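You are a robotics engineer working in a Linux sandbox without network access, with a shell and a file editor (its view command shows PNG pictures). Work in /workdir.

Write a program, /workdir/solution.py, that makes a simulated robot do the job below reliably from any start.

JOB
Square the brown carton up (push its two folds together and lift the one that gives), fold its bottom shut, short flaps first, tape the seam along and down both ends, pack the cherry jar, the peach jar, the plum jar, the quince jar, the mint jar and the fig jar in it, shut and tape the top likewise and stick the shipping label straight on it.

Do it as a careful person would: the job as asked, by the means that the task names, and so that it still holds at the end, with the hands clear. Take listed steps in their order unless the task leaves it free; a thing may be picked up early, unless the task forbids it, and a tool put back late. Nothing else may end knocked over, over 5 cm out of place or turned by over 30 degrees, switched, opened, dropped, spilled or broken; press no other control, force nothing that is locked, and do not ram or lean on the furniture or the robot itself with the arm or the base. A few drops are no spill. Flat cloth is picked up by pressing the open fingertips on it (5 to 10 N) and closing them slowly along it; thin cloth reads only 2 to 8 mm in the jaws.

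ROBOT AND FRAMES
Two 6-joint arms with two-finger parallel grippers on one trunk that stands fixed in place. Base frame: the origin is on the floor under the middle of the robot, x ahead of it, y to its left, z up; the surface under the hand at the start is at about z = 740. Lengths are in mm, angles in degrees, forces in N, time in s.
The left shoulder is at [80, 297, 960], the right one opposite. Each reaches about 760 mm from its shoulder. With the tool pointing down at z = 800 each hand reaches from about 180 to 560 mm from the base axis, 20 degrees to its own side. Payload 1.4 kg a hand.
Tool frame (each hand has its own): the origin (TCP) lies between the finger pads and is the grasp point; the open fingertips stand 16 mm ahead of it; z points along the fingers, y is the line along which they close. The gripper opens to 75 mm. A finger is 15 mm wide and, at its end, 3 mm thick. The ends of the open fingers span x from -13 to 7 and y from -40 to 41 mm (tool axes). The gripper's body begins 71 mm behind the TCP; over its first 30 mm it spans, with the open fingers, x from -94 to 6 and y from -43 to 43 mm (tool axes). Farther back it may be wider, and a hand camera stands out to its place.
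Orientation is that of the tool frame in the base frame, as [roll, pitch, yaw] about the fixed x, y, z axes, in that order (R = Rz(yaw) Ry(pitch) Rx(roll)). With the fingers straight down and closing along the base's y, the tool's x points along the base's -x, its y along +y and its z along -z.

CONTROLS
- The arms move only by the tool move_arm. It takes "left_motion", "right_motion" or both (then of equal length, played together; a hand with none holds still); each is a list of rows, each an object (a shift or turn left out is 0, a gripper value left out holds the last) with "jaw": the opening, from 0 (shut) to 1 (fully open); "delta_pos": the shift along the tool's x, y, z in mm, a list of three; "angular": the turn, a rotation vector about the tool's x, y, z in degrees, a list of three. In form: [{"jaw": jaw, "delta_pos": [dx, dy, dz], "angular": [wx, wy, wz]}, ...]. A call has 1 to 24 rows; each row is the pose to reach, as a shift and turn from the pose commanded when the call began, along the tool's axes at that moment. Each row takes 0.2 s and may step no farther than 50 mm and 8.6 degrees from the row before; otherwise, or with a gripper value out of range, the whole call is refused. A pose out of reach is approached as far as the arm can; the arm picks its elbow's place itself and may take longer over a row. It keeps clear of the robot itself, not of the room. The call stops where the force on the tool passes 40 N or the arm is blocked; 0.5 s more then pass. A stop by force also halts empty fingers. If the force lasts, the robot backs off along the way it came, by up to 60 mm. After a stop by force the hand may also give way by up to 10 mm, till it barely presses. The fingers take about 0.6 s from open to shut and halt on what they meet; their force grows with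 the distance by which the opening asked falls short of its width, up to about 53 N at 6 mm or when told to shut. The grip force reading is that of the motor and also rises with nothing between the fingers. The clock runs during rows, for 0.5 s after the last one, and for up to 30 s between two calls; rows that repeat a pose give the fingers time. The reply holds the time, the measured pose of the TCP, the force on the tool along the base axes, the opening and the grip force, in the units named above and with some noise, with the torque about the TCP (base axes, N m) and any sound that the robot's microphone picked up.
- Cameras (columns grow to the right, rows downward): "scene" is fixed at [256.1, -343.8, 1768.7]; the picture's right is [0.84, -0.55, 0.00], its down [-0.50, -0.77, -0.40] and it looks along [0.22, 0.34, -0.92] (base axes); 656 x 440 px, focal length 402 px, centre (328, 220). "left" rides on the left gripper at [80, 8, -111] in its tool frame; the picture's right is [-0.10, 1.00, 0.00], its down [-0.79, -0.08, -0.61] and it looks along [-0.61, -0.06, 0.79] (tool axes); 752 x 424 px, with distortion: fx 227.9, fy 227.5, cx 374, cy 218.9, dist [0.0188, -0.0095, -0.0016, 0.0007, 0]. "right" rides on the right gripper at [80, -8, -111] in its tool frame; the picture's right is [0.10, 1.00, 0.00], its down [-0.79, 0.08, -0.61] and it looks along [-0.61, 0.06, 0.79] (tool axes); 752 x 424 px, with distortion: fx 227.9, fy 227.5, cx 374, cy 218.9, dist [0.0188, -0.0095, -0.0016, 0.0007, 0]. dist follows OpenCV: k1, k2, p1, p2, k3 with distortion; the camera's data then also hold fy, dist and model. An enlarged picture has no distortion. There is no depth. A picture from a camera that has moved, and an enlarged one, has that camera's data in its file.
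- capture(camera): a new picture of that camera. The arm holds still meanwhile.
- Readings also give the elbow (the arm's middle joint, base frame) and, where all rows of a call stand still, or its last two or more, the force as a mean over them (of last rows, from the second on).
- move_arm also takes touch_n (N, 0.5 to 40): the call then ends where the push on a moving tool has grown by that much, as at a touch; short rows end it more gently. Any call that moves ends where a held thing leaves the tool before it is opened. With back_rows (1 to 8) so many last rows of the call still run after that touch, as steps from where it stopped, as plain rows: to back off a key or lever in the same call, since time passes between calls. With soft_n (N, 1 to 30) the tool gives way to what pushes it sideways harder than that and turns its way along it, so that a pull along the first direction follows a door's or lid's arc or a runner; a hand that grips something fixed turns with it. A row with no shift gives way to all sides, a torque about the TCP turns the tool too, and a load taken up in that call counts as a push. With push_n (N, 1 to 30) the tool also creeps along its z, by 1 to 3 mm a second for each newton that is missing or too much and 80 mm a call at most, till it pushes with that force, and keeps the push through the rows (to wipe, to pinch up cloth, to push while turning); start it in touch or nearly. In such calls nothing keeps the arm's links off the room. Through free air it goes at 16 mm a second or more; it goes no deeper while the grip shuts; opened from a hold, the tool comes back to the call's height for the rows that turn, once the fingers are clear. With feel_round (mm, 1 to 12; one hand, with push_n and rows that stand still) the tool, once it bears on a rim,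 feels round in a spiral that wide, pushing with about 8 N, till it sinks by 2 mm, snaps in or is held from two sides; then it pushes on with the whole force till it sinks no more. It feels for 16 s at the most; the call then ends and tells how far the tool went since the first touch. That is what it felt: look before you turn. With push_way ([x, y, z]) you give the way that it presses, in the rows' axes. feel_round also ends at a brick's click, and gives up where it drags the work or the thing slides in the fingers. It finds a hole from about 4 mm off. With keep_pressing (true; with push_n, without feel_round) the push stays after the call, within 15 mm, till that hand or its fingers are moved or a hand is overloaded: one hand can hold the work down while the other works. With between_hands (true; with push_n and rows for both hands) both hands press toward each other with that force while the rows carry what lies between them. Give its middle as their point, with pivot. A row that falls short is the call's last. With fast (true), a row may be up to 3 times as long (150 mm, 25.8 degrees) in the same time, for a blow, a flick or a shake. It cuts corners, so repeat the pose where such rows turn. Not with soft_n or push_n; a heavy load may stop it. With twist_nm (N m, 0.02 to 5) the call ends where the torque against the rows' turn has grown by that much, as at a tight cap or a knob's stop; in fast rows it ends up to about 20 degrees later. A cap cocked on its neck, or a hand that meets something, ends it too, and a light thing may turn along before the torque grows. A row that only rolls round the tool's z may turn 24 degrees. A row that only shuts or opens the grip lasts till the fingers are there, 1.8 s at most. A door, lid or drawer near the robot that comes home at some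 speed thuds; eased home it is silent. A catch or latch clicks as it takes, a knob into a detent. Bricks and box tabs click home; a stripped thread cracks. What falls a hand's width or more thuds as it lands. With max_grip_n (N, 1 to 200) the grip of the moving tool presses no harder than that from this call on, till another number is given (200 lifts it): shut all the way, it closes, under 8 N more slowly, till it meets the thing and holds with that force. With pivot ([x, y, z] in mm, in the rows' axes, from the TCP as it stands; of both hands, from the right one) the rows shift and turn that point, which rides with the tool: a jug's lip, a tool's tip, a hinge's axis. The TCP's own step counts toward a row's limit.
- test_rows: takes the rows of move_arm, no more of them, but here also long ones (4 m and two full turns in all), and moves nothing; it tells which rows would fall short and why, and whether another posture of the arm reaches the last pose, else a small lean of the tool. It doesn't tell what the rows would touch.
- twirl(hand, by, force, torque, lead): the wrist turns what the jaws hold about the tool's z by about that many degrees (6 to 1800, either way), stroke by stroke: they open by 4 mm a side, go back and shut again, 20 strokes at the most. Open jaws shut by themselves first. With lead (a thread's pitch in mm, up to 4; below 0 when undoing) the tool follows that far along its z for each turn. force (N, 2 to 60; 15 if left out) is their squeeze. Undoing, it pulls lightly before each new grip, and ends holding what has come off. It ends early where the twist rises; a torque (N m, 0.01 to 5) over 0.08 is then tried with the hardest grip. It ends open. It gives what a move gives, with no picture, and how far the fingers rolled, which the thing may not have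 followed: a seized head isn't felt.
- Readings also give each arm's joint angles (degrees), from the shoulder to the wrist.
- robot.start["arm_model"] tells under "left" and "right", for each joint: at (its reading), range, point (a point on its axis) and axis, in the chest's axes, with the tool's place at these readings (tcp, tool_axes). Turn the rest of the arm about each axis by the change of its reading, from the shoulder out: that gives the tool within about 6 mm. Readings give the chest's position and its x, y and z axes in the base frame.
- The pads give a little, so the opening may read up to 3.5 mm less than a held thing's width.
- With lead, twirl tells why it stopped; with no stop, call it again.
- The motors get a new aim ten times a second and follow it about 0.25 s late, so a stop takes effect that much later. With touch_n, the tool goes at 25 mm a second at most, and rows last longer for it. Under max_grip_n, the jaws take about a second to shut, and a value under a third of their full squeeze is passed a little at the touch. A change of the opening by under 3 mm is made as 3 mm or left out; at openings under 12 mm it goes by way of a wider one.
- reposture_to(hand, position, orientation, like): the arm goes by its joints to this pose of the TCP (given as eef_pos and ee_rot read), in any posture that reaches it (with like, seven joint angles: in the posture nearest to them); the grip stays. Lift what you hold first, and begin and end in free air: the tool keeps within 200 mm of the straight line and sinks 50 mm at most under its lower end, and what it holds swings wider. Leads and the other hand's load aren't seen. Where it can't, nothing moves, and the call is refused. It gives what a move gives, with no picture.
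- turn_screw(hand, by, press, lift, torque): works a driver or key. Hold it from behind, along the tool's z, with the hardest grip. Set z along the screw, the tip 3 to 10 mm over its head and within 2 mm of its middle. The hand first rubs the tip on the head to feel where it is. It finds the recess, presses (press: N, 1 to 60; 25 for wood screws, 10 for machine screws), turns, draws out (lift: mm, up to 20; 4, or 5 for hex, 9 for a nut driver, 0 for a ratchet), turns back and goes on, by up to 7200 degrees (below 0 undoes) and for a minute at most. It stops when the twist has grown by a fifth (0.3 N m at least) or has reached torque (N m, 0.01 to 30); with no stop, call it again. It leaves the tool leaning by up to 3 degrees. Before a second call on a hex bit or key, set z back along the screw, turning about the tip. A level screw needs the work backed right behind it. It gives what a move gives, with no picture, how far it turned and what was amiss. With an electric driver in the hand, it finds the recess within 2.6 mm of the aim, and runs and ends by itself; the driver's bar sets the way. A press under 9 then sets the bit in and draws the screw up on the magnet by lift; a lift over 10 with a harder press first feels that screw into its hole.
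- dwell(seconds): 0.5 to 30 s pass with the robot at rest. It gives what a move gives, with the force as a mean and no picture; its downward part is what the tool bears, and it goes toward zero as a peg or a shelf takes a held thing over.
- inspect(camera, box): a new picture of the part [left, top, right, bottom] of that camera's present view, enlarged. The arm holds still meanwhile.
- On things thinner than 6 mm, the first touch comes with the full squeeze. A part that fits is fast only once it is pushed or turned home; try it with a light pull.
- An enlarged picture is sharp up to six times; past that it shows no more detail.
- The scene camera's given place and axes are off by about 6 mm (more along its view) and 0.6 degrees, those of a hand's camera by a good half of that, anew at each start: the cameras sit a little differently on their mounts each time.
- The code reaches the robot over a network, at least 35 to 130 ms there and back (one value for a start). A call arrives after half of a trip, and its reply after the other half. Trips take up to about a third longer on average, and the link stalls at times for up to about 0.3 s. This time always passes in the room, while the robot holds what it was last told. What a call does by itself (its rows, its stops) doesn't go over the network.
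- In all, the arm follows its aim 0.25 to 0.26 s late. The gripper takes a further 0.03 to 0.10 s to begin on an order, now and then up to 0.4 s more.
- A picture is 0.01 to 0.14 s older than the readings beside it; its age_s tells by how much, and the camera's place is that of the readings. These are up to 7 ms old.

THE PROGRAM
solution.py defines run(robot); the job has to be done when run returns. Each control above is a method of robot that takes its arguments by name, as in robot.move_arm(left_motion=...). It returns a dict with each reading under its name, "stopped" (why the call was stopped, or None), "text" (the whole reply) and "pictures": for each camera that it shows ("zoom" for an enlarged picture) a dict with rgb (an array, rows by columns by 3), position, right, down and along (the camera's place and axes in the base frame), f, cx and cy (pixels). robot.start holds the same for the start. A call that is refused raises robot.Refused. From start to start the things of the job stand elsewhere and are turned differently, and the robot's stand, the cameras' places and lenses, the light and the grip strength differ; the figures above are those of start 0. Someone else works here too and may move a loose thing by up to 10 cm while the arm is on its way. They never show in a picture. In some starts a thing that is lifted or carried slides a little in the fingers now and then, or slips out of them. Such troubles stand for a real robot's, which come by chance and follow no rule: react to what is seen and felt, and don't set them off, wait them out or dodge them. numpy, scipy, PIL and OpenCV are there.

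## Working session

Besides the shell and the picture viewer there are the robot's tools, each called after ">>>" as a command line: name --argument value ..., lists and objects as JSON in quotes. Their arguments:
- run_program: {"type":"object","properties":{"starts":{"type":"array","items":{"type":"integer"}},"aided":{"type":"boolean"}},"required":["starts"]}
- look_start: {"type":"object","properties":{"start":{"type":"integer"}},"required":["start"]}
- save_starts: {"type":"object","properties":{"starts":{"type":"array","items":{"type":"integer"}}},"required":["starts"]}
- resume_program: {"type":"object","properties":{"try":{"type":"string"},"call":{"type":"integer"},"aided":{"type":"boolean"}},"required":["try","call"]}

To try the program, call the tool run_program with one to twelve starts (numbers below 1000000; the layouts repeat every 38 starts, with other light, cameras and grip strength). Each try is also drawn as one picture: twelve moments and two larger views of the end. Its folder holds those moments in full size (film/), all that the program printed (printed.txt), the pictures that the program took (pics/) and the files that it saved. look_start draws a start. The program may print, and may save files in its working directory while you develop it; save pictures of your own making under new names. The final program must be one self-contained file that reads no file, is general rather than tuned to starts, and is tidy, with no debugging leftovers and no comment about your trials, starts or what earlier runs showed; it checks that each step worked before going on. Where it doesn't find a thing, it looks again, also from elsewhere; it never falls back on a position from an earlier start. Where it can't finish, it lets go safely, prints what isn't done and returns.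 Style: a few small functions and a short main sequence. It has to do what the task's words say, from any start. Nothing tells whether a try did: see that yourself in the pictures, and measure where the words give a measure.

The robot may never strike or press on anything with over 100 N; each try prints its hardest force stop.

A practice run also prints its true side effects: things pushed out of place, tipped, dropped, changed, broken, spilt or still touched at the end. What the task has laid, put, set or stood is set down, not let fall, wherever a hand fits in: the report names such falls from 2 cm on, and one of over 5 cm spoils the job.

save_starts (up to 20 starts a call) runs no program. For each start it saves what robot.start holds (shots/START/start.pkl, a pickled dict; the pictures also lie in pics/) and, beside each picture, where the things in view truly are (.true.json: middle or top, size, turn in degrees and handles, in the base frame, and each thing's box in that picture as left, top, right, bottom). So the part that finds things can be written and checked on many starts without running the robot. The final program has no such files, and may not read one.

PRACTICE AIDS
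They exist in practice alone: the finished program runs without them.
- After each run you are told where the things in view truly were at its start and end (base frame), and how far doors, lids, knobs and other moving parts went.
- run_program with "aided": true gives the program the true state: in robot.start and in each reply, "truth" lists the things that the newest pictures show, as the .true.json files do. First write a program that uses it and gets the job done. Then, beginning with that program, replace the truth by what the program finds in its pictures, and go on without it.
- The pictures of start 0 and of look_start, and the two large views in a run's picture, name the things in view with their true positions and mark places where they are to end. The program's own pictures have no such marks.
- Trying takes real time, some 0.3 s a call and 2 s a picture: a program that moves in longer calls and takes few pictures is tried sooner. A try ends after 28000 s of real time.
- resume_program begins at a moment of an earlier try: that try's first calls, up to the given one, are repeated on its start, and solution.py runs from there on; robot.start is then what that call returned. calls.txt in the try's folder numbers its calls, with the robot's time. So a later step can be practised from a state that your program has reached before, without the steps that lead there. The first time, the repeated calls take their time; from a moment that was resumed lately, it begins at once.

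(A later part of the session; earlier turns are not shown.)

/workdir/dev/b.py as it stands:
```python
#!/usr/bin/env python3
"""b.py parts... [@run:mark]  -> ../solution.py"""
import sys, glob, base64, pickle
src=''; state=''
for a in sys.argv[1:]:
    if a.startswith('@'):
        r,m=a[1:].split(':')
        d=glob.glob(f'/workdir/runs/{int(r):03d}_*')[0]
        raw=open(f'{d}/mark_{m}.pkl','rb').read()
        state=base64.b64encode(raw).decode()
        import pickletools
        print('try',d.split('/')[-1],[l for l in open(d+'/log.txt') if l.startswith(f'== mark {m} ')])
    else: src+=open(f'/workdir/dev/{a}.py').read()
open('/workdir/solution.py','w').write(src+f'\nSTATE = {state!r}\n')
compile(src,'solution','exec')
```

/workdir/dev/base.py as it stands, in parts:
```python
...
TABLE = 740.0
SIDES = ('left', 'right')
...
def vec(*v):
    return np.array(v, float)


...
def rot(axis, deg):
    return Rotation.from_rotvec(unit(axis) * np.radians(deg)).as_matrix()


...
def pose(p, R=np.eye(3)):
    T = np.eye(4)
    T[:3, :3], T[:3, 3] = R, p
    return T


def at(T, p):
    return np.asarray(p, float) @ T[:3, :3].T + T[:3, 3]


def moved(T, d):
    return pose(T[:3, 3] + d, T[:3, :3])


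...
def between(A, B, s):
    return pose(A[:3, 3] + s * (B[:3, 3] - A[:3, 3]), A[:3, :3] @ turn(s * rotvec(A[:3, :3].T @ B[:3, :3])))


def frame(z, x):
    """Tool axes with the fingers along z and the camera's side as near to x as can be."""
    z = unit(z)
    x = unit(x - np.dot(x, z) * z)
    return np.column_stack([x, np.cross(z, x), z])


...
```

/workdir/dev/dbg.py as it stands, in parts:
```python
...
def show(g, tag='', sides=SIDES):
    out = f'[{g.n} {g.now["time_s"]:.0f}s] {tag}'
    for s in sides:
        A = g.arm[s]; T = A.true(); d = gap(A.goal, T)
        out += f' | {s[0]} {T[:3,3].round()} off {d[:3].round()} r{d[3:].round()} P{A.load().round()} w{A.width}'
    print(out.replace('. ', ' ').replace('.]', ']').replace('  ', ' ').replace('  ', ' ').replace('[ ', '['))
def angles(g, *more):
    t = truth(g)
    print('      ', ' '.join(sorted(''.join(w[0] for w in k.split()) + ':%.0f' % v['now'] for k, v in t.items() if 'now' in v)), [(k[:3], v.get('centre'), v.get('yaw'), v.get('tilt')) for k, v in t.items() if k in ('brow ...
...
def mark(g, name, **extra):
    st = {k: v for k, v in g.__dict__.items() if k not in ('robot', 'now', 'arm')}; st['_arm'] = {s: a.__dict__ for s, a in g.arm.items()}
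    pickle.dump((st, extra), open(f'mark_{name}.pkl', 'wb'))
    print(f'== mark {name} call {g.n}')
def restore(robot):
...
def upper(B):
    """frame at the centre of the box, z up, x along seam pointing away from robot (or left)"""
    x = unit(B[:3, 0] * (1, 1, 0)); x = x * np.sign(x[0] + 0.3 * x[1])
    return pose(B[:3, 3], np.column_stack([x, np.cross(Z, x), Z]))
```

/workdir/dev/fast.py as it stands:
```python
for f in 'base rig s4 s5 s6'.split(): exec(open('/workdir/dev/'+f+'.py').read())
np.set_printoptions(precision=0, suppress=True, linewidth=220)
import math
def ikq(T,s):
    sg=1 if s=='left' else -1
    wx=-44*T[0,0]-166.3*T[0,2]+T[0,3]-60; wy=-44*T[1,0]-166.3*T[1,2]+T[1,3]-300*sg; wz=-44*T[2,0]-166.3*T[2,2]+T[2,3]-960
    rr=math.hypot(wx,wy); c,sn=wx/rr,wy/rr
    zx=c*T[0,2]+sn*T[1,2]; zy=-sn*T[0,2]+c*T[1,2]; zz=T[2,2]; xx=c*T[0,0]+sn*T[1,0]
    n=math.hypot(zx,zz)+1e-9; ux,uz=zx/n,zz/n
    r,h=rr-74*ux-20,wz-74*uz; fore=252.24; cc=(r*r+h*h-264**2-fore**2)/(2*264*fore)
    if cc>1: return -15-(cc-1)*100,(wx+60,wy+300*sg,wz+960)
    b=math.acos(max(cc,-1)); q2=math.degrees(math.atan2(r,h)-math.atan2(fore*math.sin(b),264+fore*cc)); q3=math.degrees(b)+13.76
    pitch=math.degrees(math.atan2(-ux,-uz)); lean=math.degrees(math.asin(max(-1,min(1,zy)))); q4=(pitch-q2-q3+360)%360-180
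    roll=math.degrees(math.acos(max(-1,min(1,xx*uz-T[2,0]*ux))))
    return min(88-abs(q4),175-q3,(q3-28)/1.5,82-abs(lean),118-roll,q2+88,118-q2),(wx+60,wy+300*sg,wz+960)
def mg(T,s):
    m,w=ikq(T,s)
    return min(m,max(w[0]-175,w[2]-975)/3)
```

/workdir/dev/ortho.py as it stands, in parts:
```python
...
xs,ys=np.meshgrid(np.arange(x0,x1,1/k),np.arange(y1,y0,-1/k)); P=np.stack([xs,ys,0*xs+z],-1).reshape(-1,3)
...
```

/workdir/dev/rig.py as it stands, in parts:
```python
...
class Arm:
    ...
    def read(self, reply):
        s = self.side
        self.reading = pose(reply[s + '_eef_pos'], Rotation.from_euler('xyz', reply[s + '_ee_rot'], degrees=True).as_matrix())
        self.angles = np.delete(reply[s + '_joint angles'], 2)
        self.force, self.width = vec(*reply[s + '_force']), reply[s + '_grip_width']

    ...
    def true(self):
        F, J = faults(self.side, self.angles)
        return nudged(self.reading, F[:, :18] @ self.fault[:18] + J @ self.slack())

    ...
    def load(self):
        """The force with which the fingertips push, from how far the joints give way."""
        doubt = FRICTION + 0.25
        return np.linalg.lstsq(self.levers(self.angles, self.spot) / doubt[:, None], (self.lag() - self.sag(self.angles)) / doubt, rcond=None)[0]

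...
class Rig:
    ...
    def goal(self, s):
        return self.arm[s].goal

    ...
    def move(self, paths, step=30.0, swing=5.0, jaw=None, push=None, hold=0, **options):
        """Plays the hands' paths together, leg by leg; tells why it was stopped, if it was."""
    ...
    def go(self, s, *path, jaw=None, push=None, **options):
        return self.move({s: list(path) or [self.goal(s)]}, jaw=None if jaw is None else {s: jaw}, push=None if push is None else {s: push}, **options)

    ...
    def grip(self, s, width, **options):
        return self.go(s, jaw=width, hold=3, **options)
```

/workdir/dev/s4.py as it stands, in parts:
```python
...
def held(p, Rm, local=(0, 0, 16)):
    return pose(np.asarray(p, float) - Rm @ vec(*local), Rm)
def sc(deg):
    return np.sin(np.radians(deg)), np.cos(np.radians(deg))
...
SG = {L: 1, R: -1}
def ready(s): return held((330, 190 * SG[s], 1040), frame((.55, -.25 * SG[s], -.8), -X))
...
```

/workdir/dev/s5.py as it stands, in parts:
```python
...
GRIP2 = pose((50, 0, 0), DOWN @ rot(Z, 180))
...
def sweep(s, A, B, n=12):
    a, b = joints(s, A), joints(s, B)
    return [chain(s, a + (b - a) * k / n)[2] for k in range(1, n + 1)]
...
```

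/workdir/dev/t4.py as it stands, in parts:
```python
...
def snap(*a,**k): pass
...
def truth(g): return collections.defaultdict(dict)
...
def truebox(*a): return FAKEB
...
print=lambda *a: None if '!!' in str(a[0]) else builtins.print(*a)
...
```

View /workdir/start0/pics/000_scene.png

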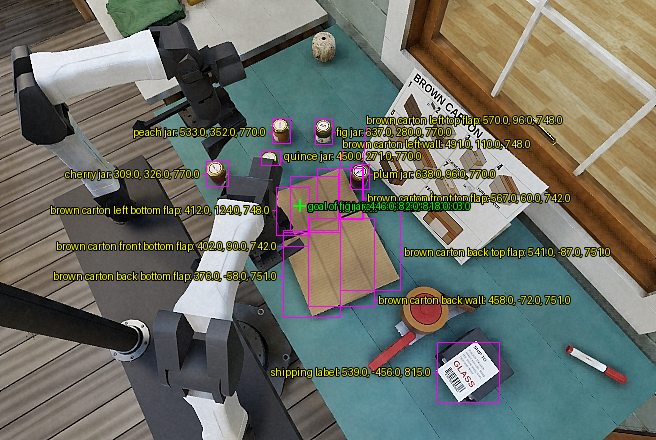

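```bash
cd /workdir/dev; cat s1.py s2.py e7.py t7.py t4.py; ls ../runs | tail -5; python3 - <<'E'
import json
d=json.load(open('/workdir/shots/37/pics/000_scene.true.json')) if 0 else None
import glob
print(glob.glob('/workdir/shots/37/pics/*'))
for f in glob.glob('/workdir/shots/37/pics/*scene.true.json'):
    d=json.load(open(f))
    for t in (d if isinstance(d,list) else d.get('things',d)): print(t)
E
```

```text
L, R = SIDES
def held(p, Rm, local=(0, 0, 16)):
    return pose(np.asarray(p, float) - Rm @ vec(*local), Rm)
def sc(deg):
    return np.sin(np.radians(deg)), np.cos(np.radians(deg))

def square(g, x0, yl, yl2):
    RL = lambda t: rot(X,-t)@rot(Y,-5)@DOWN
    RR = lambda t: rot(X,t)@rot(Y,-20)@DOWN
    def stop(y, z=744, t=34): return held((x0, y, z), RL(t))
    def hook(y, z, t): return held((x0, y, z), RR(t), (0, -22.5, 16))
    def corner(th, y, t, deep):
        s, c = sc(th)
        return hook(y-220-150*c-3*s, 743+(150+8)*s-deep, t)
    def both(l, r, f, down, **o): return g.move({L:l, R:r}, push={L:(0,-f*.6,-down),R:(0,f,0)}, **o)
    def shove(y, z, t): return held((x0, y, z), RR(t))
    def arc(th, t, deep):
        s, c = sc(th)
        return shove(yl+6-220-150*c-3*s-4, 743+150*s-deep, t)
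    g.move({L: stop(yl+9, 860, 32), R: shove(yl-380, 860, 5)}, jaw={L:0,R:0})
    g.move({L: stop(yl+9, 741, 32), R: shove(yl-380, 742, 5)}, step=15); show(g)
    l0 = stop(yl+9, 740, 32)
    both(l0, shove(yl-368, 742, 5), 8, 10, step=3); show(g,'in')
    both(l0, shove(yl-365, 790, 5), 10, 10, step=8); show(g,'lift')
    both([l0]*3, [shove(yl-362, 792, 8)]*3, 25, 15); show(g,'load'); snap(g,'a0'); angles(g)
    both(l0, shove(yl-360, 796, 20), 25, 15, swing=3); show(g,'pop'); snap(g,'a0'); angles(g)
    both(l0, shove(yl-358, 800, 30), 25, 15, swing=3); show(g,'pop'); snap(g,'a1'); angles(g)
    both(l0, [arc(a, 30, 3) for a in (26,30,35,40)], 6, 8); show(g,40); snap(g,'a2'); angles(g)
    both(l0, [arc(a, 30, 3+(a-40)*.2) for a in range(45,86,5)], 3, 6); show(g,85); snap(g,'a2b'); angles(g)
    both(l0, [arc(a, 30, 3+(a-40)*.2) for a in range(75,24,-10)]+[moved(arc(25,25,0),(0,-20,0)), moved(arc(25,20,0),(0,-20,40))], 0, 3); show(g,25); snap(g,'a2c'); angles(g)
    g.go(R, moved(corner(25, yl+6, 24, 0),(0,-20,35)), jaw=45)
    g.go(R, moved(corner(25, yl+6, 24, 0),(0,-20,-10)), corner(25, yl+6, 24, 8)); show(g,'V')
    both([stop(yl+9, 740, 32)], [corner(30+10*k, yl+6, 24, 8+k) for k in range(0,7)], 3, 0, step=12); show(g,90); snap(g,'a2d'); angles(g)
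    both([stop(yl+9, 745, 34), stop(yl2+3, 745, 34)], [corner(90, yl+6, 24, 14), corner(90, yl2, 24, 14)], 3, 0, step=12); show(g,90); snap(g,'a3'); angles(g)
    mark(g,'d0')
    def press(th, t):
        s, c = sc(th)
        return held((x0, yl2-220-150*c+42, 746+150*s), RR(t), (0, 24, 16))
    g.go(R, press(93, 20), push=(0,2,-10), step=5); show(g,'press'); snap(g,'a4'); angles(g)
    g.go(L, moved(g.goal(L),(0,30,5)), stop(yl2+130, 900), stop(yl2+160, 960), push=(0,0,0)); snap(g,'a5'); angles(g)
    g.go(R, *[press(a, 20-(a-90)*.4) for a in range(95,151,5)], step=8); show(g,150); snap(g,'a6'); angles(g)
    mark(g,'d60')
    g.go(R, *[press(a, 20-(a-90)*.4) for a in range(145,99,-5)], step=8, push=(0,0,-6)); show(g,100); snap(g,'a7'); angles(g)
    g.go(R, press(92, 19), moved(press(90, 19),(0,0,10)),  moved(press(90, 19),(0,-10,60)), step=8, push=(0,0,0))
L, R = SIDES
def held(p, Rm, local=(0, 0, 16)):
    return pose(np.asarray(p, float) - Rm @ vec(*local), Rm)
def sc(deg):
    return np.sin(np.radians(deg)), np.cos(np.radians(deg))
def lying(C):
    return C @ pose((0, 0, 78.5), np.column_stack([Y, Z, X]))
def rested(B):
    corners = at(B, [(i * 113, j * 78.5, k * 121.3) for i in (-1, 1) for j in (-1, 1) for k in (-1, 1)])
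    return moved(B, (0, 0, TABLE - corners[:, 2].min()))

def square(g, C, shift, goal):
    """C: frame on the table under the front wall's middle, x along the tube toward its top, y toward the left fold."""
    E = 42
    skew = lambda e: rot(Y, e) @ rot(Z, 22) @ frame(X, -Y)
    Rr = skew(E)
    way = lambda *v: C[:3, :3] @ vec(*v)
    def stop(y, z, t=32): return C @ held((-15, y, z), rot(X, -t) @ DOWN)
    def hook(x, z, jaw=22): return C @ held((x, -150, z), Rr, (7, jaw / 2, 16))
    def flap(th, dy=0, e=E):
        s, c = sc(th)
        return C @ held(vec(-46, dy - 150 * c, 5.3 + 150 * s) + rot(Y, e) @ vec(-48, 0, 0), skew(e))
    hold = lambda z: C @ held((0, 20, z), rot(X, -25) @ rot(Y, -10) @ DOWN)
    g.move({L: hold(120), R: hook(-135, 120)}, jaw={L: 0, R: 22})
    g.move({L: hold(10), R: hook(-135, 3.5)}, push={L: (0, 0, -5)}, step=20); g.go(L, push=(0, 0, -15)); show(g)
    g.go(R, hook(-114, 3.5), step=5); show(g, 'at'); snap(g, 'a0', R)
    g.go(R, hook(-114, 17), hook(-100, 26), hook(-88, 34), step=4); show(g, 'in'); snap(g, 'a1', R)
    g.go(R, flap(2), jaw=0, step=3, hold=2); show(g, 'pinch'); snap(g, 'a2'); angles(g)
    mark(g, 'pinch')
    g.go(L, hold(40), stop(119, 30), stop(119, 0), push=(0, 0, 0), step=15); g.go(L, push=(0, 0, -8))
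    g.go(R, flap(2, 6), push=way(0, 6, 0), step=3)
    g.go(R, *[flap(a, 6) for a in range(5, 31, 3)]); show(g, 30); snap(g, 'a3'); angles(g)
    g.go(R, *[flap(a, 6) for a in range(35, 91, 5)], push=way(0, 3, 0)); show(g, 90); snap(g, 'a4'); angles(g)
    g.move({L: [stop(119, 5), stop(113 + shift, 5)], R: [flap(90, 6), flap(90, shift)]}, push={L: way(0, -3, 0)}, step=12); show(g, 'over'); snap(g, 'a5'); angles(g)
    g.go(R, flap(95, shift), push=way(0, 2, -8), step=4)
    g.go(L, stop(143 + shift, 10), stop(240 + shift, 160), stop(270 + shift, 190), push=(0, 0, 0)); snap(g, 'a6'); angles(g)
    g.go(R, *[flap(a, shift) for a in range(100, 151, 5)], push=(0, 0, -5)); show(g, 150); snap(g, 'a7'); angles(g)
    g.go(R, *[flap(a, shift) for a in range(145, 89, -5)], push=(0, 0, 0)); show(g, 90); truebox(g, 'a8')
    mark(g, 'square')
    B0 = lying(C @ pose((0, shift, 0)))
    grip = lambda e: inv(B0) @ flap(90, shift, e)
    def stage(s, yaw, e):
        return rested(pose(B0[:3, 3] + s * (goal[:3, 3] - B0[:3, 3]), rot(Z, yaw) @ rot(C[:3, 1], 90 * s) @ B0[:3, :3])) @ grip(e)
    g.go(R, *[stage(s, 0, E - (E + 12) * s) for s in np.linspace(.1, 1, 10)], step=15); show(g, 'up'); truebox(g, 'a9')
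    g.go(R, *[moved(stage(1, -110 * s, -12 + 12 * s), (0, 0, 3)) for s in np.linspace(.1, 1, 10)], stage(1, -110, 3), step=15); truebox(g, 'b0')
    g.grip(R, 30); g.shift(R, (0, 0, 50))
def run(robot):
    g, _ = restore(robot); resync(g)
    g.grip(R, 30); g.shift(R, -50 * g.goal(R)[:3, 2] + 45 * Z); g.go(R, held((400, -170, 1020), frame((.3, .6, -.8), -Y)))
    W = upper(truebox(g, 'a0'))
    sg = {L: 1, R: -1}
    def tipat(s, ang, r=52, off=0, lean=None):
        si, co = sc(ang)
        lean = np.interp(ang, (0, 90, 150), (38, 35, 20)) if lean is None else lean
        p = (sg[s] * (110 - r * si + (3.5 + off) * co), 0, 42 + r * co + (3.5 + off) * si)
        return W @ held(p, frame((-sg[s] * np.sin(np.radians(lean)), 0, -np.cos(np.radians(lean))), sg[s] * X), (np.interp(ang, (0, 60, 130), (-10, -2, 7)), 0, 16))
    def both(angs, **k): g.move({s: [tipat(s, a, **k) for a in angs] for s in SIDES}, step=15)
    def look(tag): snap(g, 'c' + tag); print(tag); angles(g)
    g.move({s: [moved(tipat(s, 0, off=25), (0, 0, 60)), tipat(s, 0, off=15)] for s in SIDES}, jaw={L: 0, R: 0}); show(g)
    both(range(0, 46, 15)); show(g); look('45'); both([30, 15]); both([0], off=10); look('45r')
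    both(range(0, 91, 15)); show(g); look('90'); both([75, 60, 45, 30, 15]); both([0], off=10); look('90r')
    both(range(0, 106, 15)); show(g); look('105'); both([90, 75, 60, 45, 30, 15]); both([0], off=10); look('105r')
    both(range(0, 106, 15)); g.call('dwell', seconds=20); both([90, 75, 60, 45, 30, 15]); both([0], off=10); look('105h')
    both(range(15, 151, 15)); show(g); look('150'); both([135, 120, 105, 90, 75, 60]); look('150r')
    mark(g, 'shorts')
exec(open('fast.py').read())
PATH=((142,-10,85),(128,70,82),(0,64,78),(-113,64,55),(-138,30,43),(-128,-10,43),(-128,10,62))
import sys
for gam in (0,12):
  GRIP2=pose((52,0,0),rot(Y,-gam)@DOWN@rot(Z,180)); loc=[gun_at(np.eye(4),*p) for p in PATH]
  for zc in (861.2,789.5):
    for az in (-40,-30,-20,-10):
        print('gam',gam,'zc',zc,'az',az,end=' | ')
        for y in (-90,-30,30,90):
            print('y',y,end=': ')
            for x in range(430,551,30):
                W=pose((x,y,zc),rot(Z,az)); print('%3d'%min(mg(W@P,R) for P in loc),end='')
            print(end=' | ')
        print()
import sys
exec(open('../solution.py').read())
class Fake:
    def __init__(s):
        s.start=pickle.load(open('../shots/37/start.pkl','rb'))
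    def move_arm(s,**k): return dict(s.start,text='left_',stopped=None)
    def dwell(s,**k): return dict(s.start,text='',stopped=None)
def snap(*a,**k): pass
import collections
def truth(g): return collections.defaultdict(dict)
resync=sync=snapat=mark=angles=show=snap
def truebox(*a): return FAKEB
FAKEB=eval(sys.argv[1]) if len(sys.argv)>1 else pose((400, 0, 861.3), rot(Z, 160) @ rot(X, 180))
print=lambda *a: None if '!!' in str(a[0]) else builtins.print(*a)
_o=Arm.order
def order(self,T,p):
    r=_o(self,T,p); m=margin(self.side,r); w=at(r,(-44,0,-166))
    if (m<6 or (w[0]<190 and abs(w[1])<200)) and np.random.rand()<.3: print(self.side,T[:3,3].round(),'margin',round(m),joints(self.side,r).round(),w.round())
    return r
Arm.order=order
run(Fake())
036_start37
037_start37
038_start37
039_start37
040_start37
['/workdir/shots/37/pics/000_scene.png', '/workdir/shots/37/pics/000_left.json', '/workdir/shots/37/pics/000_left.png', '/workdir/shots/37/pics/000_scene.json', '/workdir/shots/37/pics/000_scene.true.json', '/workdir/shots/37/pics/000_right.true.json', '/workdir/shots/37/pics/000_right.png', '/workdir/shots/37/pics/000_left.true.json', '/workdir/shots/37/pics/000_right.json']
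{'name': 'brown carton', 'centre': [440.0, 110.0, 742.0], 'size': [220.0, 91.0, 4.0], 'yaw': -90.0, 'tilt': 0, 'foot_top_z': [740.0, 743.0]}
{'name': 'cherry jar', 'centre': [634.0, 268.0, 770.0], 'size': [50.0, 50.0, 61.0], 'yaw': 34.0, 'tilt': 0, 'foot_top_z': [740.0, 801.0], 'box': [365, 154, 383, 180]}
{'name': 'brown carton inside', 'top': [400.0, 110.0, 818.0], 'size': [208.0, 138.0], 'yaw': -90.0}
{'name': 'peach jar', 'centre': [479.0, 336.0, 770.0], 'size': [50.0, 50.0, 61.0], 'yaw': -90.0, 'tilt': 0, 'foot_top_z': [740.0, 801.0], 'box': [309, 151, 326, 176]}
{'name': 'plum jar', 'centre': [425.0, 478.0, 770.0], 'size': [50.0, 50.0, 61.0], 'yaw': -170.0, 'tilt': 0, 'foot_top_z': [740.0, 801.0]}
{'name': 'quince jar', 'centre': [345.0, 316.0, 770.0], 'size': [50.0, 50.0, 61.0], 'yaw': 68.0, 'tilt': 0, 'foot_top_z': [740.0, 801.0]}
{'name': 'mint jar', 'centre': [628.0, 180.0, 770.0], 'size': [50.0, 50.0, 61.0], 'yaw': 109.0, 'tilt': 0, 'foot_top_z': [740.0, 801.0], 'box': [374, 171, 393, 198]}
{'name': 'fig jar', 'centre': [629.0, 368.0, 770.0], 'size': [50.0, 50.0, 61.0], 'yaw': 34.0, 'tilt': 0, 'foot_top_z': [740.0, 801.0], 'box': [352, 137, 369, 162]}
{'name': 'shipping label', 'centre': [525.0, -390.0, 815.0], 'size': [76.0, 114.0, 0.0], 'yaw': -90.0, 'tilt': 0, 'foot_top_z': [814.0, 816.0], 'box': [418, 337, 498, 394]}
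{'name': 'brown carton back bottom flap', 'centre': [356.0, -40.0, 751.0], 'handles': [[326.0, -76.0, 751.0]], 'moves': 'turns', 'axis': [0.0, -1.0, 0.0], 'pivot': [394.0, -40.0, 751.0], 'now': 0.0, 'shut_open': [90.0, 0.0], 'box': [286, 234, 342, 308]}
{'name': 'brown carton right bottom flap', 'centre': [360.0, -75.0, 744.0], 'handles': [[330.0, -51.0, 744.0]], 'moves': 'turns', 'axis': [0.0, 1.0, -0.03], 'pivot': [398.0, -75.0, 744.0], 'now': -0.0, 'shut_open': [90.0, 0.0], 'box': [310, 299, 342, 309]}
{'name': 'brown carton left bottom flap', 'centre': [360.0, 145.0, 748.0], 'handles': [[330.0, 121.0, 749.0]], 'moves': 'turns', 'axis': [0.0, -1.0, 0.03], 'pivot': [398.0, 145.0, 748.0], 'now': 0.0, 'shut_open': [90.0, 0.0], 'box': [278, 199, 316, 239]}
{'name': 'brown carton front bottom flap', 'centre': [356.0, 110.0, 742.0], 'handles': [[326.0, 146.0, 742.0]], 'moves': 'turns', 'axis': [0.0, 1.0, 0.0], 'pivot': [394.0, 110.0, 742.0], 'now': 0.0, 'shut_open': [90.0, 0.0], 'box': [276, 212, 314, 262]}
{'name': 'brown carton back wall', 'centre': [440.0, -40.0, 751.0], 'moves': 'turns', 'axis': [-1.0, 0.0, 0.0], 'pivot': [440.0, -150.0, 749.0], 'now': 178.0, 'shut_open': [90.0, 0.0], 'box': [314, 225, 381, 300]}
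{'name': 'brown carton right wall', 'centre': [440.0, -75.0, 744.0], 'moves': 'turns', 'axis': [-1.0, 0.0, 0.0], 'pivot': [440.0, 0.0, 743.0], 'now': 2.0, 'shut_open': [90.0, 0.0], 'box': [344, 292, 376, 301]}
{'name': 'brown carton left wall', 'centre': [440.0, 145.0, 748.0], 'moves': 'turns', 'axis': [-1.0, 0.0, 0.0], 'pivot': [440.0, 70.0, 749.0], 'now': 2.0, 'shut_open': [90.0, 0.0], 'box': [302, 193, 347, 232]}
```

```bash
cd /workdir/dev; cat > t8.py <<'E'
exec(open('fast.py').read())
from scipy.optimize import differential_evolution as de
def ry(a):
    s,c=math.sin(math.radians(a)),math.cos(math.radians(a)); return np.array([[c,0,s,0],[0,1,0,0],[-s,0,c,0],[0,0,0,1.]])
def rz(a,p):
    s,c=math.sin(math.radians(a)),math.cos(math.radians(a)); return np.array([[c,-s,0,p[0]],[s,c,0,p[1]],[0,0,1,p[2]],[0,0,0,1.]])
def H(s,al,be,flip):
    d=ry(be)[:3,2]; si,co=sc(al)
    return held(vec(0,SG[s]*78.5,0),frame(-SG[s]*co*Y-si*d,-d*flip),(-8 if flip>0 else 7,0,16))
def score(x,x0,y0,az0,z0,z1,flip,sense):
    al,bl,ar,br,x1,y1,az1=x
    h={L:H(L,al,bl,flip),R:H(R,ar,br,flip)}; m=99
    for s in np.linspace(0,1,6):
        B=rz(az0+(az1-az0)*s,(x0+(x1-x0)*s,y0+(y1-y0)*s,z0+(z1-z0)*s+55*math.sin(math.pi*s)))@ry(90*s*sense)
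        for k in SIDES:
            T=B@h[k]; m=min(m,mg(T,k),(min(at(T,[(105,0,-125),(-94,43,-80),(-94,-43,-80)])[:,2])-760)/2)
    return -m
for flip,amax in ((1,37),(-1,45)):
  for sense in (1,-1):
    for st in ((436,-30,-19,861,853),(480,0,-19,861,853),(400,0,0,861,853)):
        r=de(score,[(5,amax),(-180,180),(5,amax),(-180,180),(330,500),(-80,80),(-30,30)],args=st+(flip,sense),maxiter=40,popsize=10,seed=1,polish=False)
        print(flip,sense,st,round(-r.fun),r.x)
E
time python3 t8.py
```

```text
1 1 (436, -30, -19, 861, 853) 19 [ 33. -70.  37. -41. 342. -73. -13.]
1 1 (480, 0, -19, 861, 853) 21 [ 37. -67.  36. -53. 371. -24.  -3.]
1 1 (400, 0, 0, 861, 853) 20 [ 36. -49.  37. -49. 333. -12.  -1.]
1 -1 (436, -30, -19, 861, 853) 16 [ 36.   4.  36.  38. 490. -79. -29.]
1 -1 (480, 0, -19, 861, 853) 8 [ 35.  -2.  35.  43. 499. -79. -30.]
1 -1 (400, 0, 0, 861, 853) 24 [ 37.  27.  37.  28. 499. -75.   4.]
-1 1 (436, -30, -19, 861, 853) 7 [ 42. -17.  36. -55. 334.  14.  17.]
-1 1 (480, 0, -19, 861, 853) 8 [ 44. -19.  42. -65. 330.  55.  24.]
-1 1 (400, 0, 0, 861, 853) 17 [ 30. -58.  33. -61. 475.   2.   0.]
-1 -1 (436, -30, -19, 861, 853) 7 [ 33.  10.  42.  64. 485. -77.  -0.]
-1 -1 (480, 0, -19, 861, 853) 1 [ 35.  -1.  42.  66. 490. -80.  -4.]
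-1 -1 (400, 0, 0, 861, 853) 17 [ 34.  41.  34.  36. 499. -24.  -3.]
real	0m23.487s
user	0m21.687s
sys	0m0.182s
```

```bash
cd /workdir/dev; cat ortho.py; cat > lay.py <<'E'
import json,glob,pickle,cv2,numpy as np
def things(n):
    T={}
    for f in sorted(glob.glob(f'/workdir/shots/{n}/pics/*.true.json')):
        for t in json.load(open(f)): T[t['name']]=t
    return T
def orth(p,z=740,x=(100,900),y=(-650,650),mm=4):
    xs=np.arange(x[1],x[0],-mm); ys=np.arange(y[1],y[0],-mm)
    P=np.stack(np.broadcast_arrays(xs[:,None],ys[None,:],z),-1).astype(float)-p['position']
    d=P@np.array(p['along'])
    u=p['cx']+p['f']*(P@np.array(p['right']))/d; v=p['cy']+p['f']*(P@np.array(p['down']))/d
    return cv2.remap(p['rgb'][:,:,::-1].copy(),u.astype('f4'),v.astype('f4'),cv2.INTER_LINEAR)
if __name__=='__main__':
    ims=[]
    for n in range(38):
        s=pickle.load(open(f'/workdir/shots/{n}/start.pkl','rb')); T=things(n)
        im=orth(s['pictures']['scene'],mm=5); px=lambda c:(int((650-c[1])/5),int((900-c[0])/5))
        for k,t in T.items():
            if 'jar' in k and 'centre' in t: cv2.circle(im,px(t['centre']),5,(0,0,255),1)
        for x in (300,500,700): cv2.line(im,px((x,-20)),px((x,20)),(255,255,0),1)
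        cv2.putText(im,str(n),(3,14),0,.5,(0,255,255),1); ims.append(im)
    ims+=[ims[0]*0]*4
    cv2.imwrite('/workdir/pics/a.png',np.vstack([np.hstack(ims[i:i+6]) for i in range(0,42,6)]))
E
python3 lay.py
```

```text
import sys,pickle,cv2,numpy as np
src=open('base.py').read()+open('rig.py').read(); exec(src)
d=pickle.load(open(sys.argv[1],'rb')); p=d['pic']; z=float(sys.argv[2]); x0,x1,y0,y1=map(float,sys.argv[3:7]); k=float(sys.argv[7])
C=pose(p['position'],np.column_stack([p['right'],p['down'],p['along']]))
if 'dist' in p:
    s=sys.argv[8]; A=Arm.__new__(Arm); A.__dict__.update(d['arm'][s]); F,J=faults(s,A.angles)
    T=nudged(A.reading,F@A.fault+J@A.slack()); C=T@inv(A.reading)@C
xs,ys=np.meshgrid(np.arange(x0,x1,1/k),np.arange(y1,y0,-1/k)); P=np.stack([xs,ys,0*xs+z],-1).reshape(-1,3)
Q=at(inv(C),P); K=np.array([[p.get('fx',p['f']),0,p['cx']],[0,p.get('fy',p['f']),p['cy']],[0,0,1.]])
uv=cv2.projectPoints(Q,np.zeros(3),np.zeros(3),K,np.array(p.get('dist',[0]*5),float))[0].reshape(xs.shape+(2,)).astype(np.float32)
im=cv2.remap(p['rgb'][:,:,::-1].copy(),uv[...,0],uv[...,1],cv2.INTER_CUBIC)
for x in np.arange(np.ceil(x0/50)*50,x1,50): cv2.line(im,(int((x-x0)*k),0),(int((x-x0)*k),9999),(255,255,255),1); cv2.putText(im,str(int(x)),(int((x-x0)*k)+2,12),0,.45,(0,255,255),1)
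for y in np.arange(np.ceil(y0/50)*50,y1,50): cv2.line(im,(0,int((y1-y)*k)),(9999,int((y1-y)*k)),(255,255,255),1); cv2.putText(im,str(int(y)),(2,int((y1-y)*k)-2),0,.45,(0,255,255),1)
cv2.imwrite(sys.argv[-1],im); print(C[:3,3])Traceback (most recent call last):
  File "/workdir/dev/lay.py", line 16, in <module>
    s=pickle.load(open(f'/workdir/shots/{n}/start.pkl','rb')); T=things(n)
                                                                 ~~~~~~^^^
  File "/workdir/dev/lay.py", line 5, in things
    for t in json.load(open(f)): T[t['name']]=t
                                   ~^^^^^^^^
TypeError: string indices must be integers, not 'str'
```

View /workdir/pics/a.png

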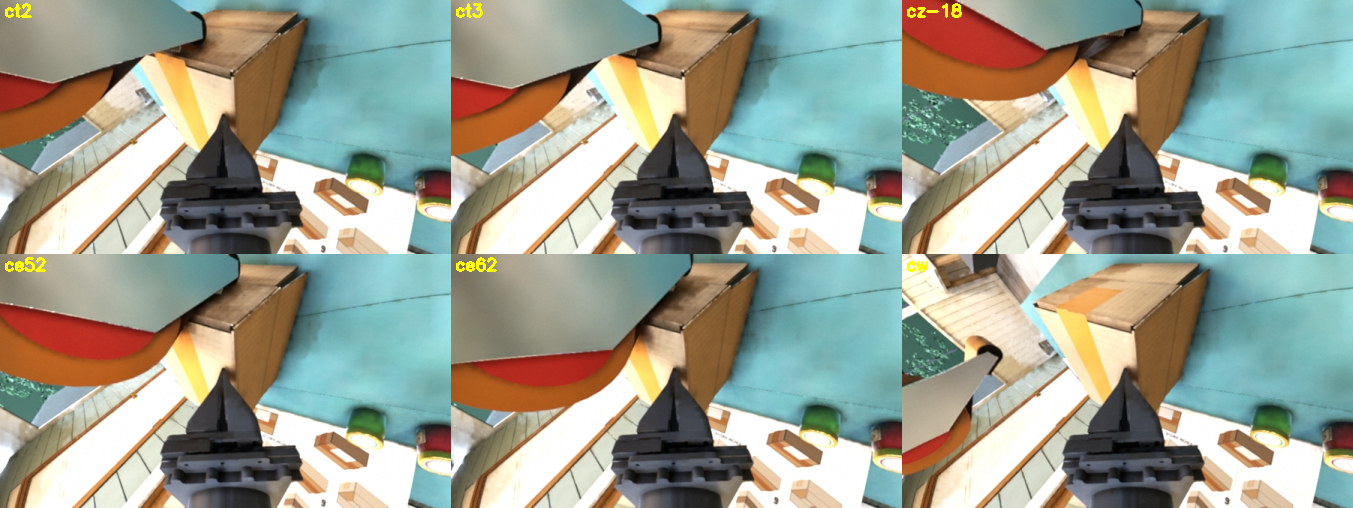

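```bash
cd /workdir/dev; sed -i "s/for t in json.load(open(f)): T/for t in json.load(open(f))['things']: T/" lay.py; python3 lay.py
```

```text
(no output)
```

View /workdir/pics/a.png

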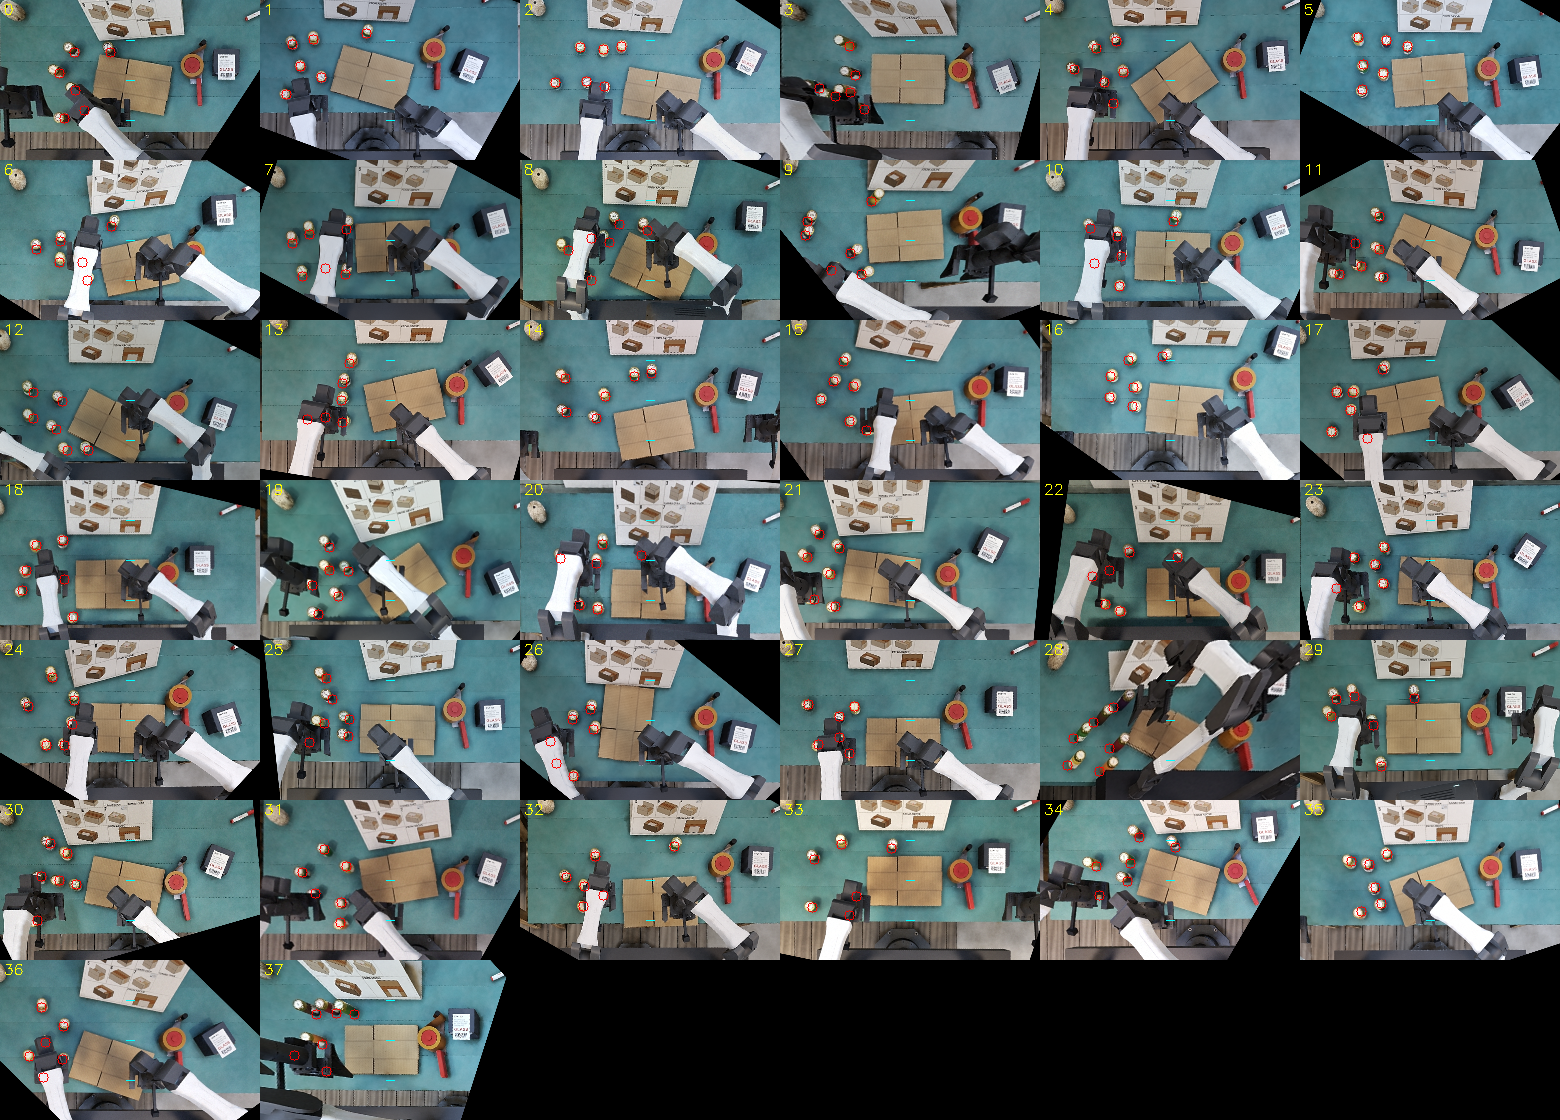

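```bash
cd /workdir/dev; cat > s6.py <<'E'
def hug(s, beta, alpha=35, off=0):
    """A hand's pose with the fingertips on the middle of a long wall; the wrist stands off toward beta (0 up, -90 near)."""
    d = rot(Y, beta) @ Z
    si, co = sc(alpha)
    return held(vec(0, SG[s] * (78.5 + off), 0), frame(-SG[s] * co * Y - si * d, -d), (-8, 0, 16))
def corners(lo, hi): return np.array([(x, y, z) for x in (lo[0], hi[0]) for y in (lo[1], hi[1]) for z in (lo[2], hi[2])], float)
def tumble(g, W, W1, W2, size, beta, tag):
    def grounded(B, up): return moved(B, (0, 0, TABLE - min(at(B, size)[:, 2]) + up))
    def both(Bs, F, off=0, **k):
        g.move({s: [B @ hug(s, beta[s], off=off) for B in Bs] for s in SIDES}, push={s: -SG[s] * F * Bs[-1][:3, 1] for s in SIDES}, **k)
    for s in SIDES: g.arm[s].spot = vec(-8, 0, 16)
    g.move({s: sweep(s, g.goal(s), moved(W @ hug(s, beta[s], off=40), (0, 0, 90))) for s in SIDES}, jaw={L: 50, R: 50})
    both([W], 0, 30); both([W], 0, 3, step=10); show(g, 'near'); both([W] * 4, 10); show(g, 'hug'); snap(g, tag + '0'); angles(g)
    both([grounded(W, 4), grounded(W1, 4)], 10, step=15); show(g, 'slid')
    path = [grounded(between(W1, W2, s) @ pose((0, 0, 0), rot(Y, 90 * s)), 10 * np.sin(np.pi * s) ** .5) for s in np.linspace(.05, 1, 20).clip(0, 1 - 1e-9)]
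    both(path[:10], 10, step=15); show(g, 'half'); truebox(g, tag + '1'); print(path[9][:3, 3])
    both(path[10:], 10, step=15); show(g, 'done'); truebox(g, tag + '2'); print(path[-1][:3, 3])
    both([path[-1]] * 4, 0); both([path[-1]], 0, 35, step=10)
    g.move({s: moved(g.goal(s), (0, 0, 70)) for s in SIDES})
    truebox(g, tag + '3')
    return pose(path[-1][:3, 3], W2[:3, :3])
E
cat > e10.py <<'E'
def run(robot):
    g, ex = restore(robot); A = g.arm[R]
    G = pose((330, -250, 761), rot(Z, -70))
    up = lambda z: G @ pose((0, 0, z)) @ GRIP2
    g.go(R, *sweep(R, g.goal(R), up(130))); g.go(R, up(15), step=15); g.go(R, up(-1), step=4); show(g, 'down', [R])
    A.burden = (0, vec(0, 0, 0)); A.spot = vec(0, 0, 12)
    g.grip(R, 50); g.go(R, up(130)); g.go(R, *sweep(R, g.goal(R), ready(R)))
    W = upper(truebox(g, 'b0')); print(truth(g).get('red tape gun'))
    mark(g, 'parked', W=W)
    W = tumble(g, W, W, pose((370, -30, 0), rot(Z, -8)), corners((-113.5, -78, -121.3), (113.5, 78, 50)), {L: -62, R: -48}, 'p')
    mark(g, 'quarter', W=W)
    W = tumble(g, W, pose((480, -10, 0), rot(Z, -5)), pose((390, 0, 0)), corners((-121.3, -78, -113.5), (50, 78, 113.5)), {L: -62, R: -58}, 'q')
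    g.move({s: sweep(s, g.goal(s), ready(s)) for s in SIDES})
    mark(g, 'upright', W=W)
E
./b.py base rig calv dbg s4 s5 s6 e10 @40:taped; python3 t4.py "pose((436,-30,861.3),rot(Z,161)@rot(X,180))"
```

```text
try 040_start37 ['== mark taped call 194\n']
None
[403. -30. 916.]
[370.  -30.  853.5]
right [ 350. -155.  855.] margin 0 [ 18.  22. 174. -88.  58. -73.] [ 229. -245.  930.]
right [ 353. -137.  855.] margin 0 [ 24.  22. 175. -88.  63. -71.] [ 222. -229.  929.]
right [ 354. -128.  855.] margin 0 [ 26.  22. 175. -88.  66. -70.] [ 219. -222.  928.]
right [ 354. -125.  855.] margin 0 [ 27.  22. 175. -87.  65. -70.] [ 218. -219.  928.]
right [ 354. -125.  855.] margin 0 [ 27.  22. 175. -88.  64. -70.] [ 217. -219.  928.]
right [ 354. -125.  855.] margin 0 [ 27.  22. 175. -88.  62. -70.] [ 217. -218.  929.]
[435.   -5.  865.6]
[390.  -0. 790.]
```

```bash
cd /workdir/dev; sed -i 's/pose((370, -30, 0), rot(Z, -8))/pose((385, -30, 0), rot(Z, -8))/; s/{L: -62, R: -58}/{L: -58, R: -50}/' e10.py; ./b.py base rig calv dbg s4 s5 s6 e10 @40:taped; python3 t4.py "pose((436,-30,861.3),rot(Z,161)@rot(X,180))"
```

```text
try 040_start37 ['== mark taped call 194\n']
None
[410.5 -30.  916. ]
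[385.  -30.  853.5]
right [ 370. -125.  855.] margin 6 [ 23.  11. 169. -71.  59. -67.] [ 244. -220.  951.]
[435.   -5.  865.6]
[390.  -0. 790.]
```

>>> resume_program --try "040_start37" --call 194 --aided true

```text
start 37: the program ran to its end; ended at 486 s after 39 calls; force stops 0; side effects: none; picture: runs/041_start37/film.png
truly, at the start (base frame, mm): brown carton middle [440.0, 110.0, 742.0], turned -90.0 degrees; cherry jar middle [634.0, 268.0, 770.0], turned 34.0 degrees; brown carton inside top [400.0, 110.0, 818.0], turned -90.0 degrees; peach jar middle [479.0, 336.0, 770.0], turned -90.0 degrees; plum jar middle [425.0, 478.0, 770.0], turned -170.0 degrees; quince jar middle [345.0, 316.0, 770.0], turned 68.0 degrees; mint jar middle [628.0, 180.0, 770.0], turned 109.0 degrees; fig jar middle [629.0, 368.0, 770.0], turned 34.0 degrees; shipping label middle [525.0, -390.0, 815.0], turned -90.0 degrees; brown carton back bottom flap middle [356.0, -40.0, 751.0], turned to 0.0 degrees (shut 90.0, open 0.0); brown carton right bottom flap middle [360.0, -75.0, 744.0], turned to -0.0 degrees (shut 90.0, open 0.0); brown carton left bottom flap middle [360.0, 145.0, 748.0], turned to 0.0 degrees (shut 90.0, open 0.0); brown carton front bottom flap middle [356.0, 110.0, 742.0], turned to 0.0 degrees (shut 90.0, open 0.0); brown carton back wall middle [440.0, -40.0, 751.0], turned to 178.0 degrees (shut 90.0, open 0.0); brown carton right wall middle [440.0, -75.0, 744.0], turned to 2.0 degrees (shut 90.0, open 0.0); brown carton left wall middle [440.0, 145.0, 748.0], turned to 2.0 degrees (shut 90.0, open 0.0)
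truly, at the end (base frame, mm): brown carton middle [430.0, 79.0, 861.0], turned -180.0 degrees; cherry jar middle [634.0, 268.0, 770.0], turned 34.0 degrees; brown carton inside top [431.0, 2.0, 901.0], turned -180.0 degrees; peach jar middle [479.0, 336.0, 770.0], turned -90.0 degrees; plum jar middle [425.0, 478.0, 770.0], turned -170.0 degrees; quince jar middle [345.0, 316.0, 770.0], turned 68.0 degrees; mint jar middle [628.0, 180.0, 770.0], turned 109.0 degrees; fig jar middle [629.0, 368.0, 770.0], turned 34.0 degrees; shipping label middle [525.0, -390.0, 815.0], turned -90.0 degrees; brown carton back bottom flap middle [430.0, -37.0, 907.0], turned to 90.0 degrees (shut 90.0, open 0.0); brown carton front bottom flap middle [431.0, 41.0, 907.0], turned to 90.3 degrees (shut 90.0, open 0.0); brown carton right bottom flap middle [357.0, 2.0, 903.0], turned to 90.0 degrees (shut 90.0, open 0.0); brown carton back wall middle [430.0, -75.0, 861.0], turned to 90.3 degrees (shut 90.0, open 0.0); brown carton right wall middle [318.0, 2.0, 861.0], turned to 89.7 degrees (shut 90.0, open 0.0); brown carton left bottom flap middle [504.0, 2.0, 903.0], turned to 90.0 degrees (shut 90.0, open 0.0); brown carton back top flap middle [430.0, -74.0, 778.0], turned to 1.6 degrees (shut 90.0, open 0.0)
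truly, parts that move: brown carton back bottom flap turns from 90 (shut) to 0 (open) degrees: 0 at the start, 0 to 90.4 on the way, 90 at the end; brown carton right bottom flap turns from 90 (shut) to 0 (open) degrees: -0 at the start, -0 to 90.8 on the way, 90 at the end; brown carton left bottom flap turns from 90 (shut) to 0 (open) degrees: 0 at the start, 0 to 90.8 on the way, 90 at the end; brown carton front bottom flap turns from 90 (shut) to 0 (open) degrees: 0 at the start, 0 to 90.3 on the way, 90.3 at the end; brown carton back wall turns from 90 (shut) to 0 (open) degrees: 178 at the start, 90.3 to 178 on the way, 90.3 at the end; brown carton right wall turns from 90 (shut) to 0 (open) degrees: 2 at the start, 2 to 89.7 on the way, 89.7 at the end; brown carton left wall turns from 90 (shut) to 0 (open) degrees: 2 at the start, 2 to 89.7 on the way, 89.7 at the end; brown carton front top flap turns from 90 (shut) to 0 (open) degrees: -5.2 at the start, -5.5 to 11 on the way, 1.3 at the end
```

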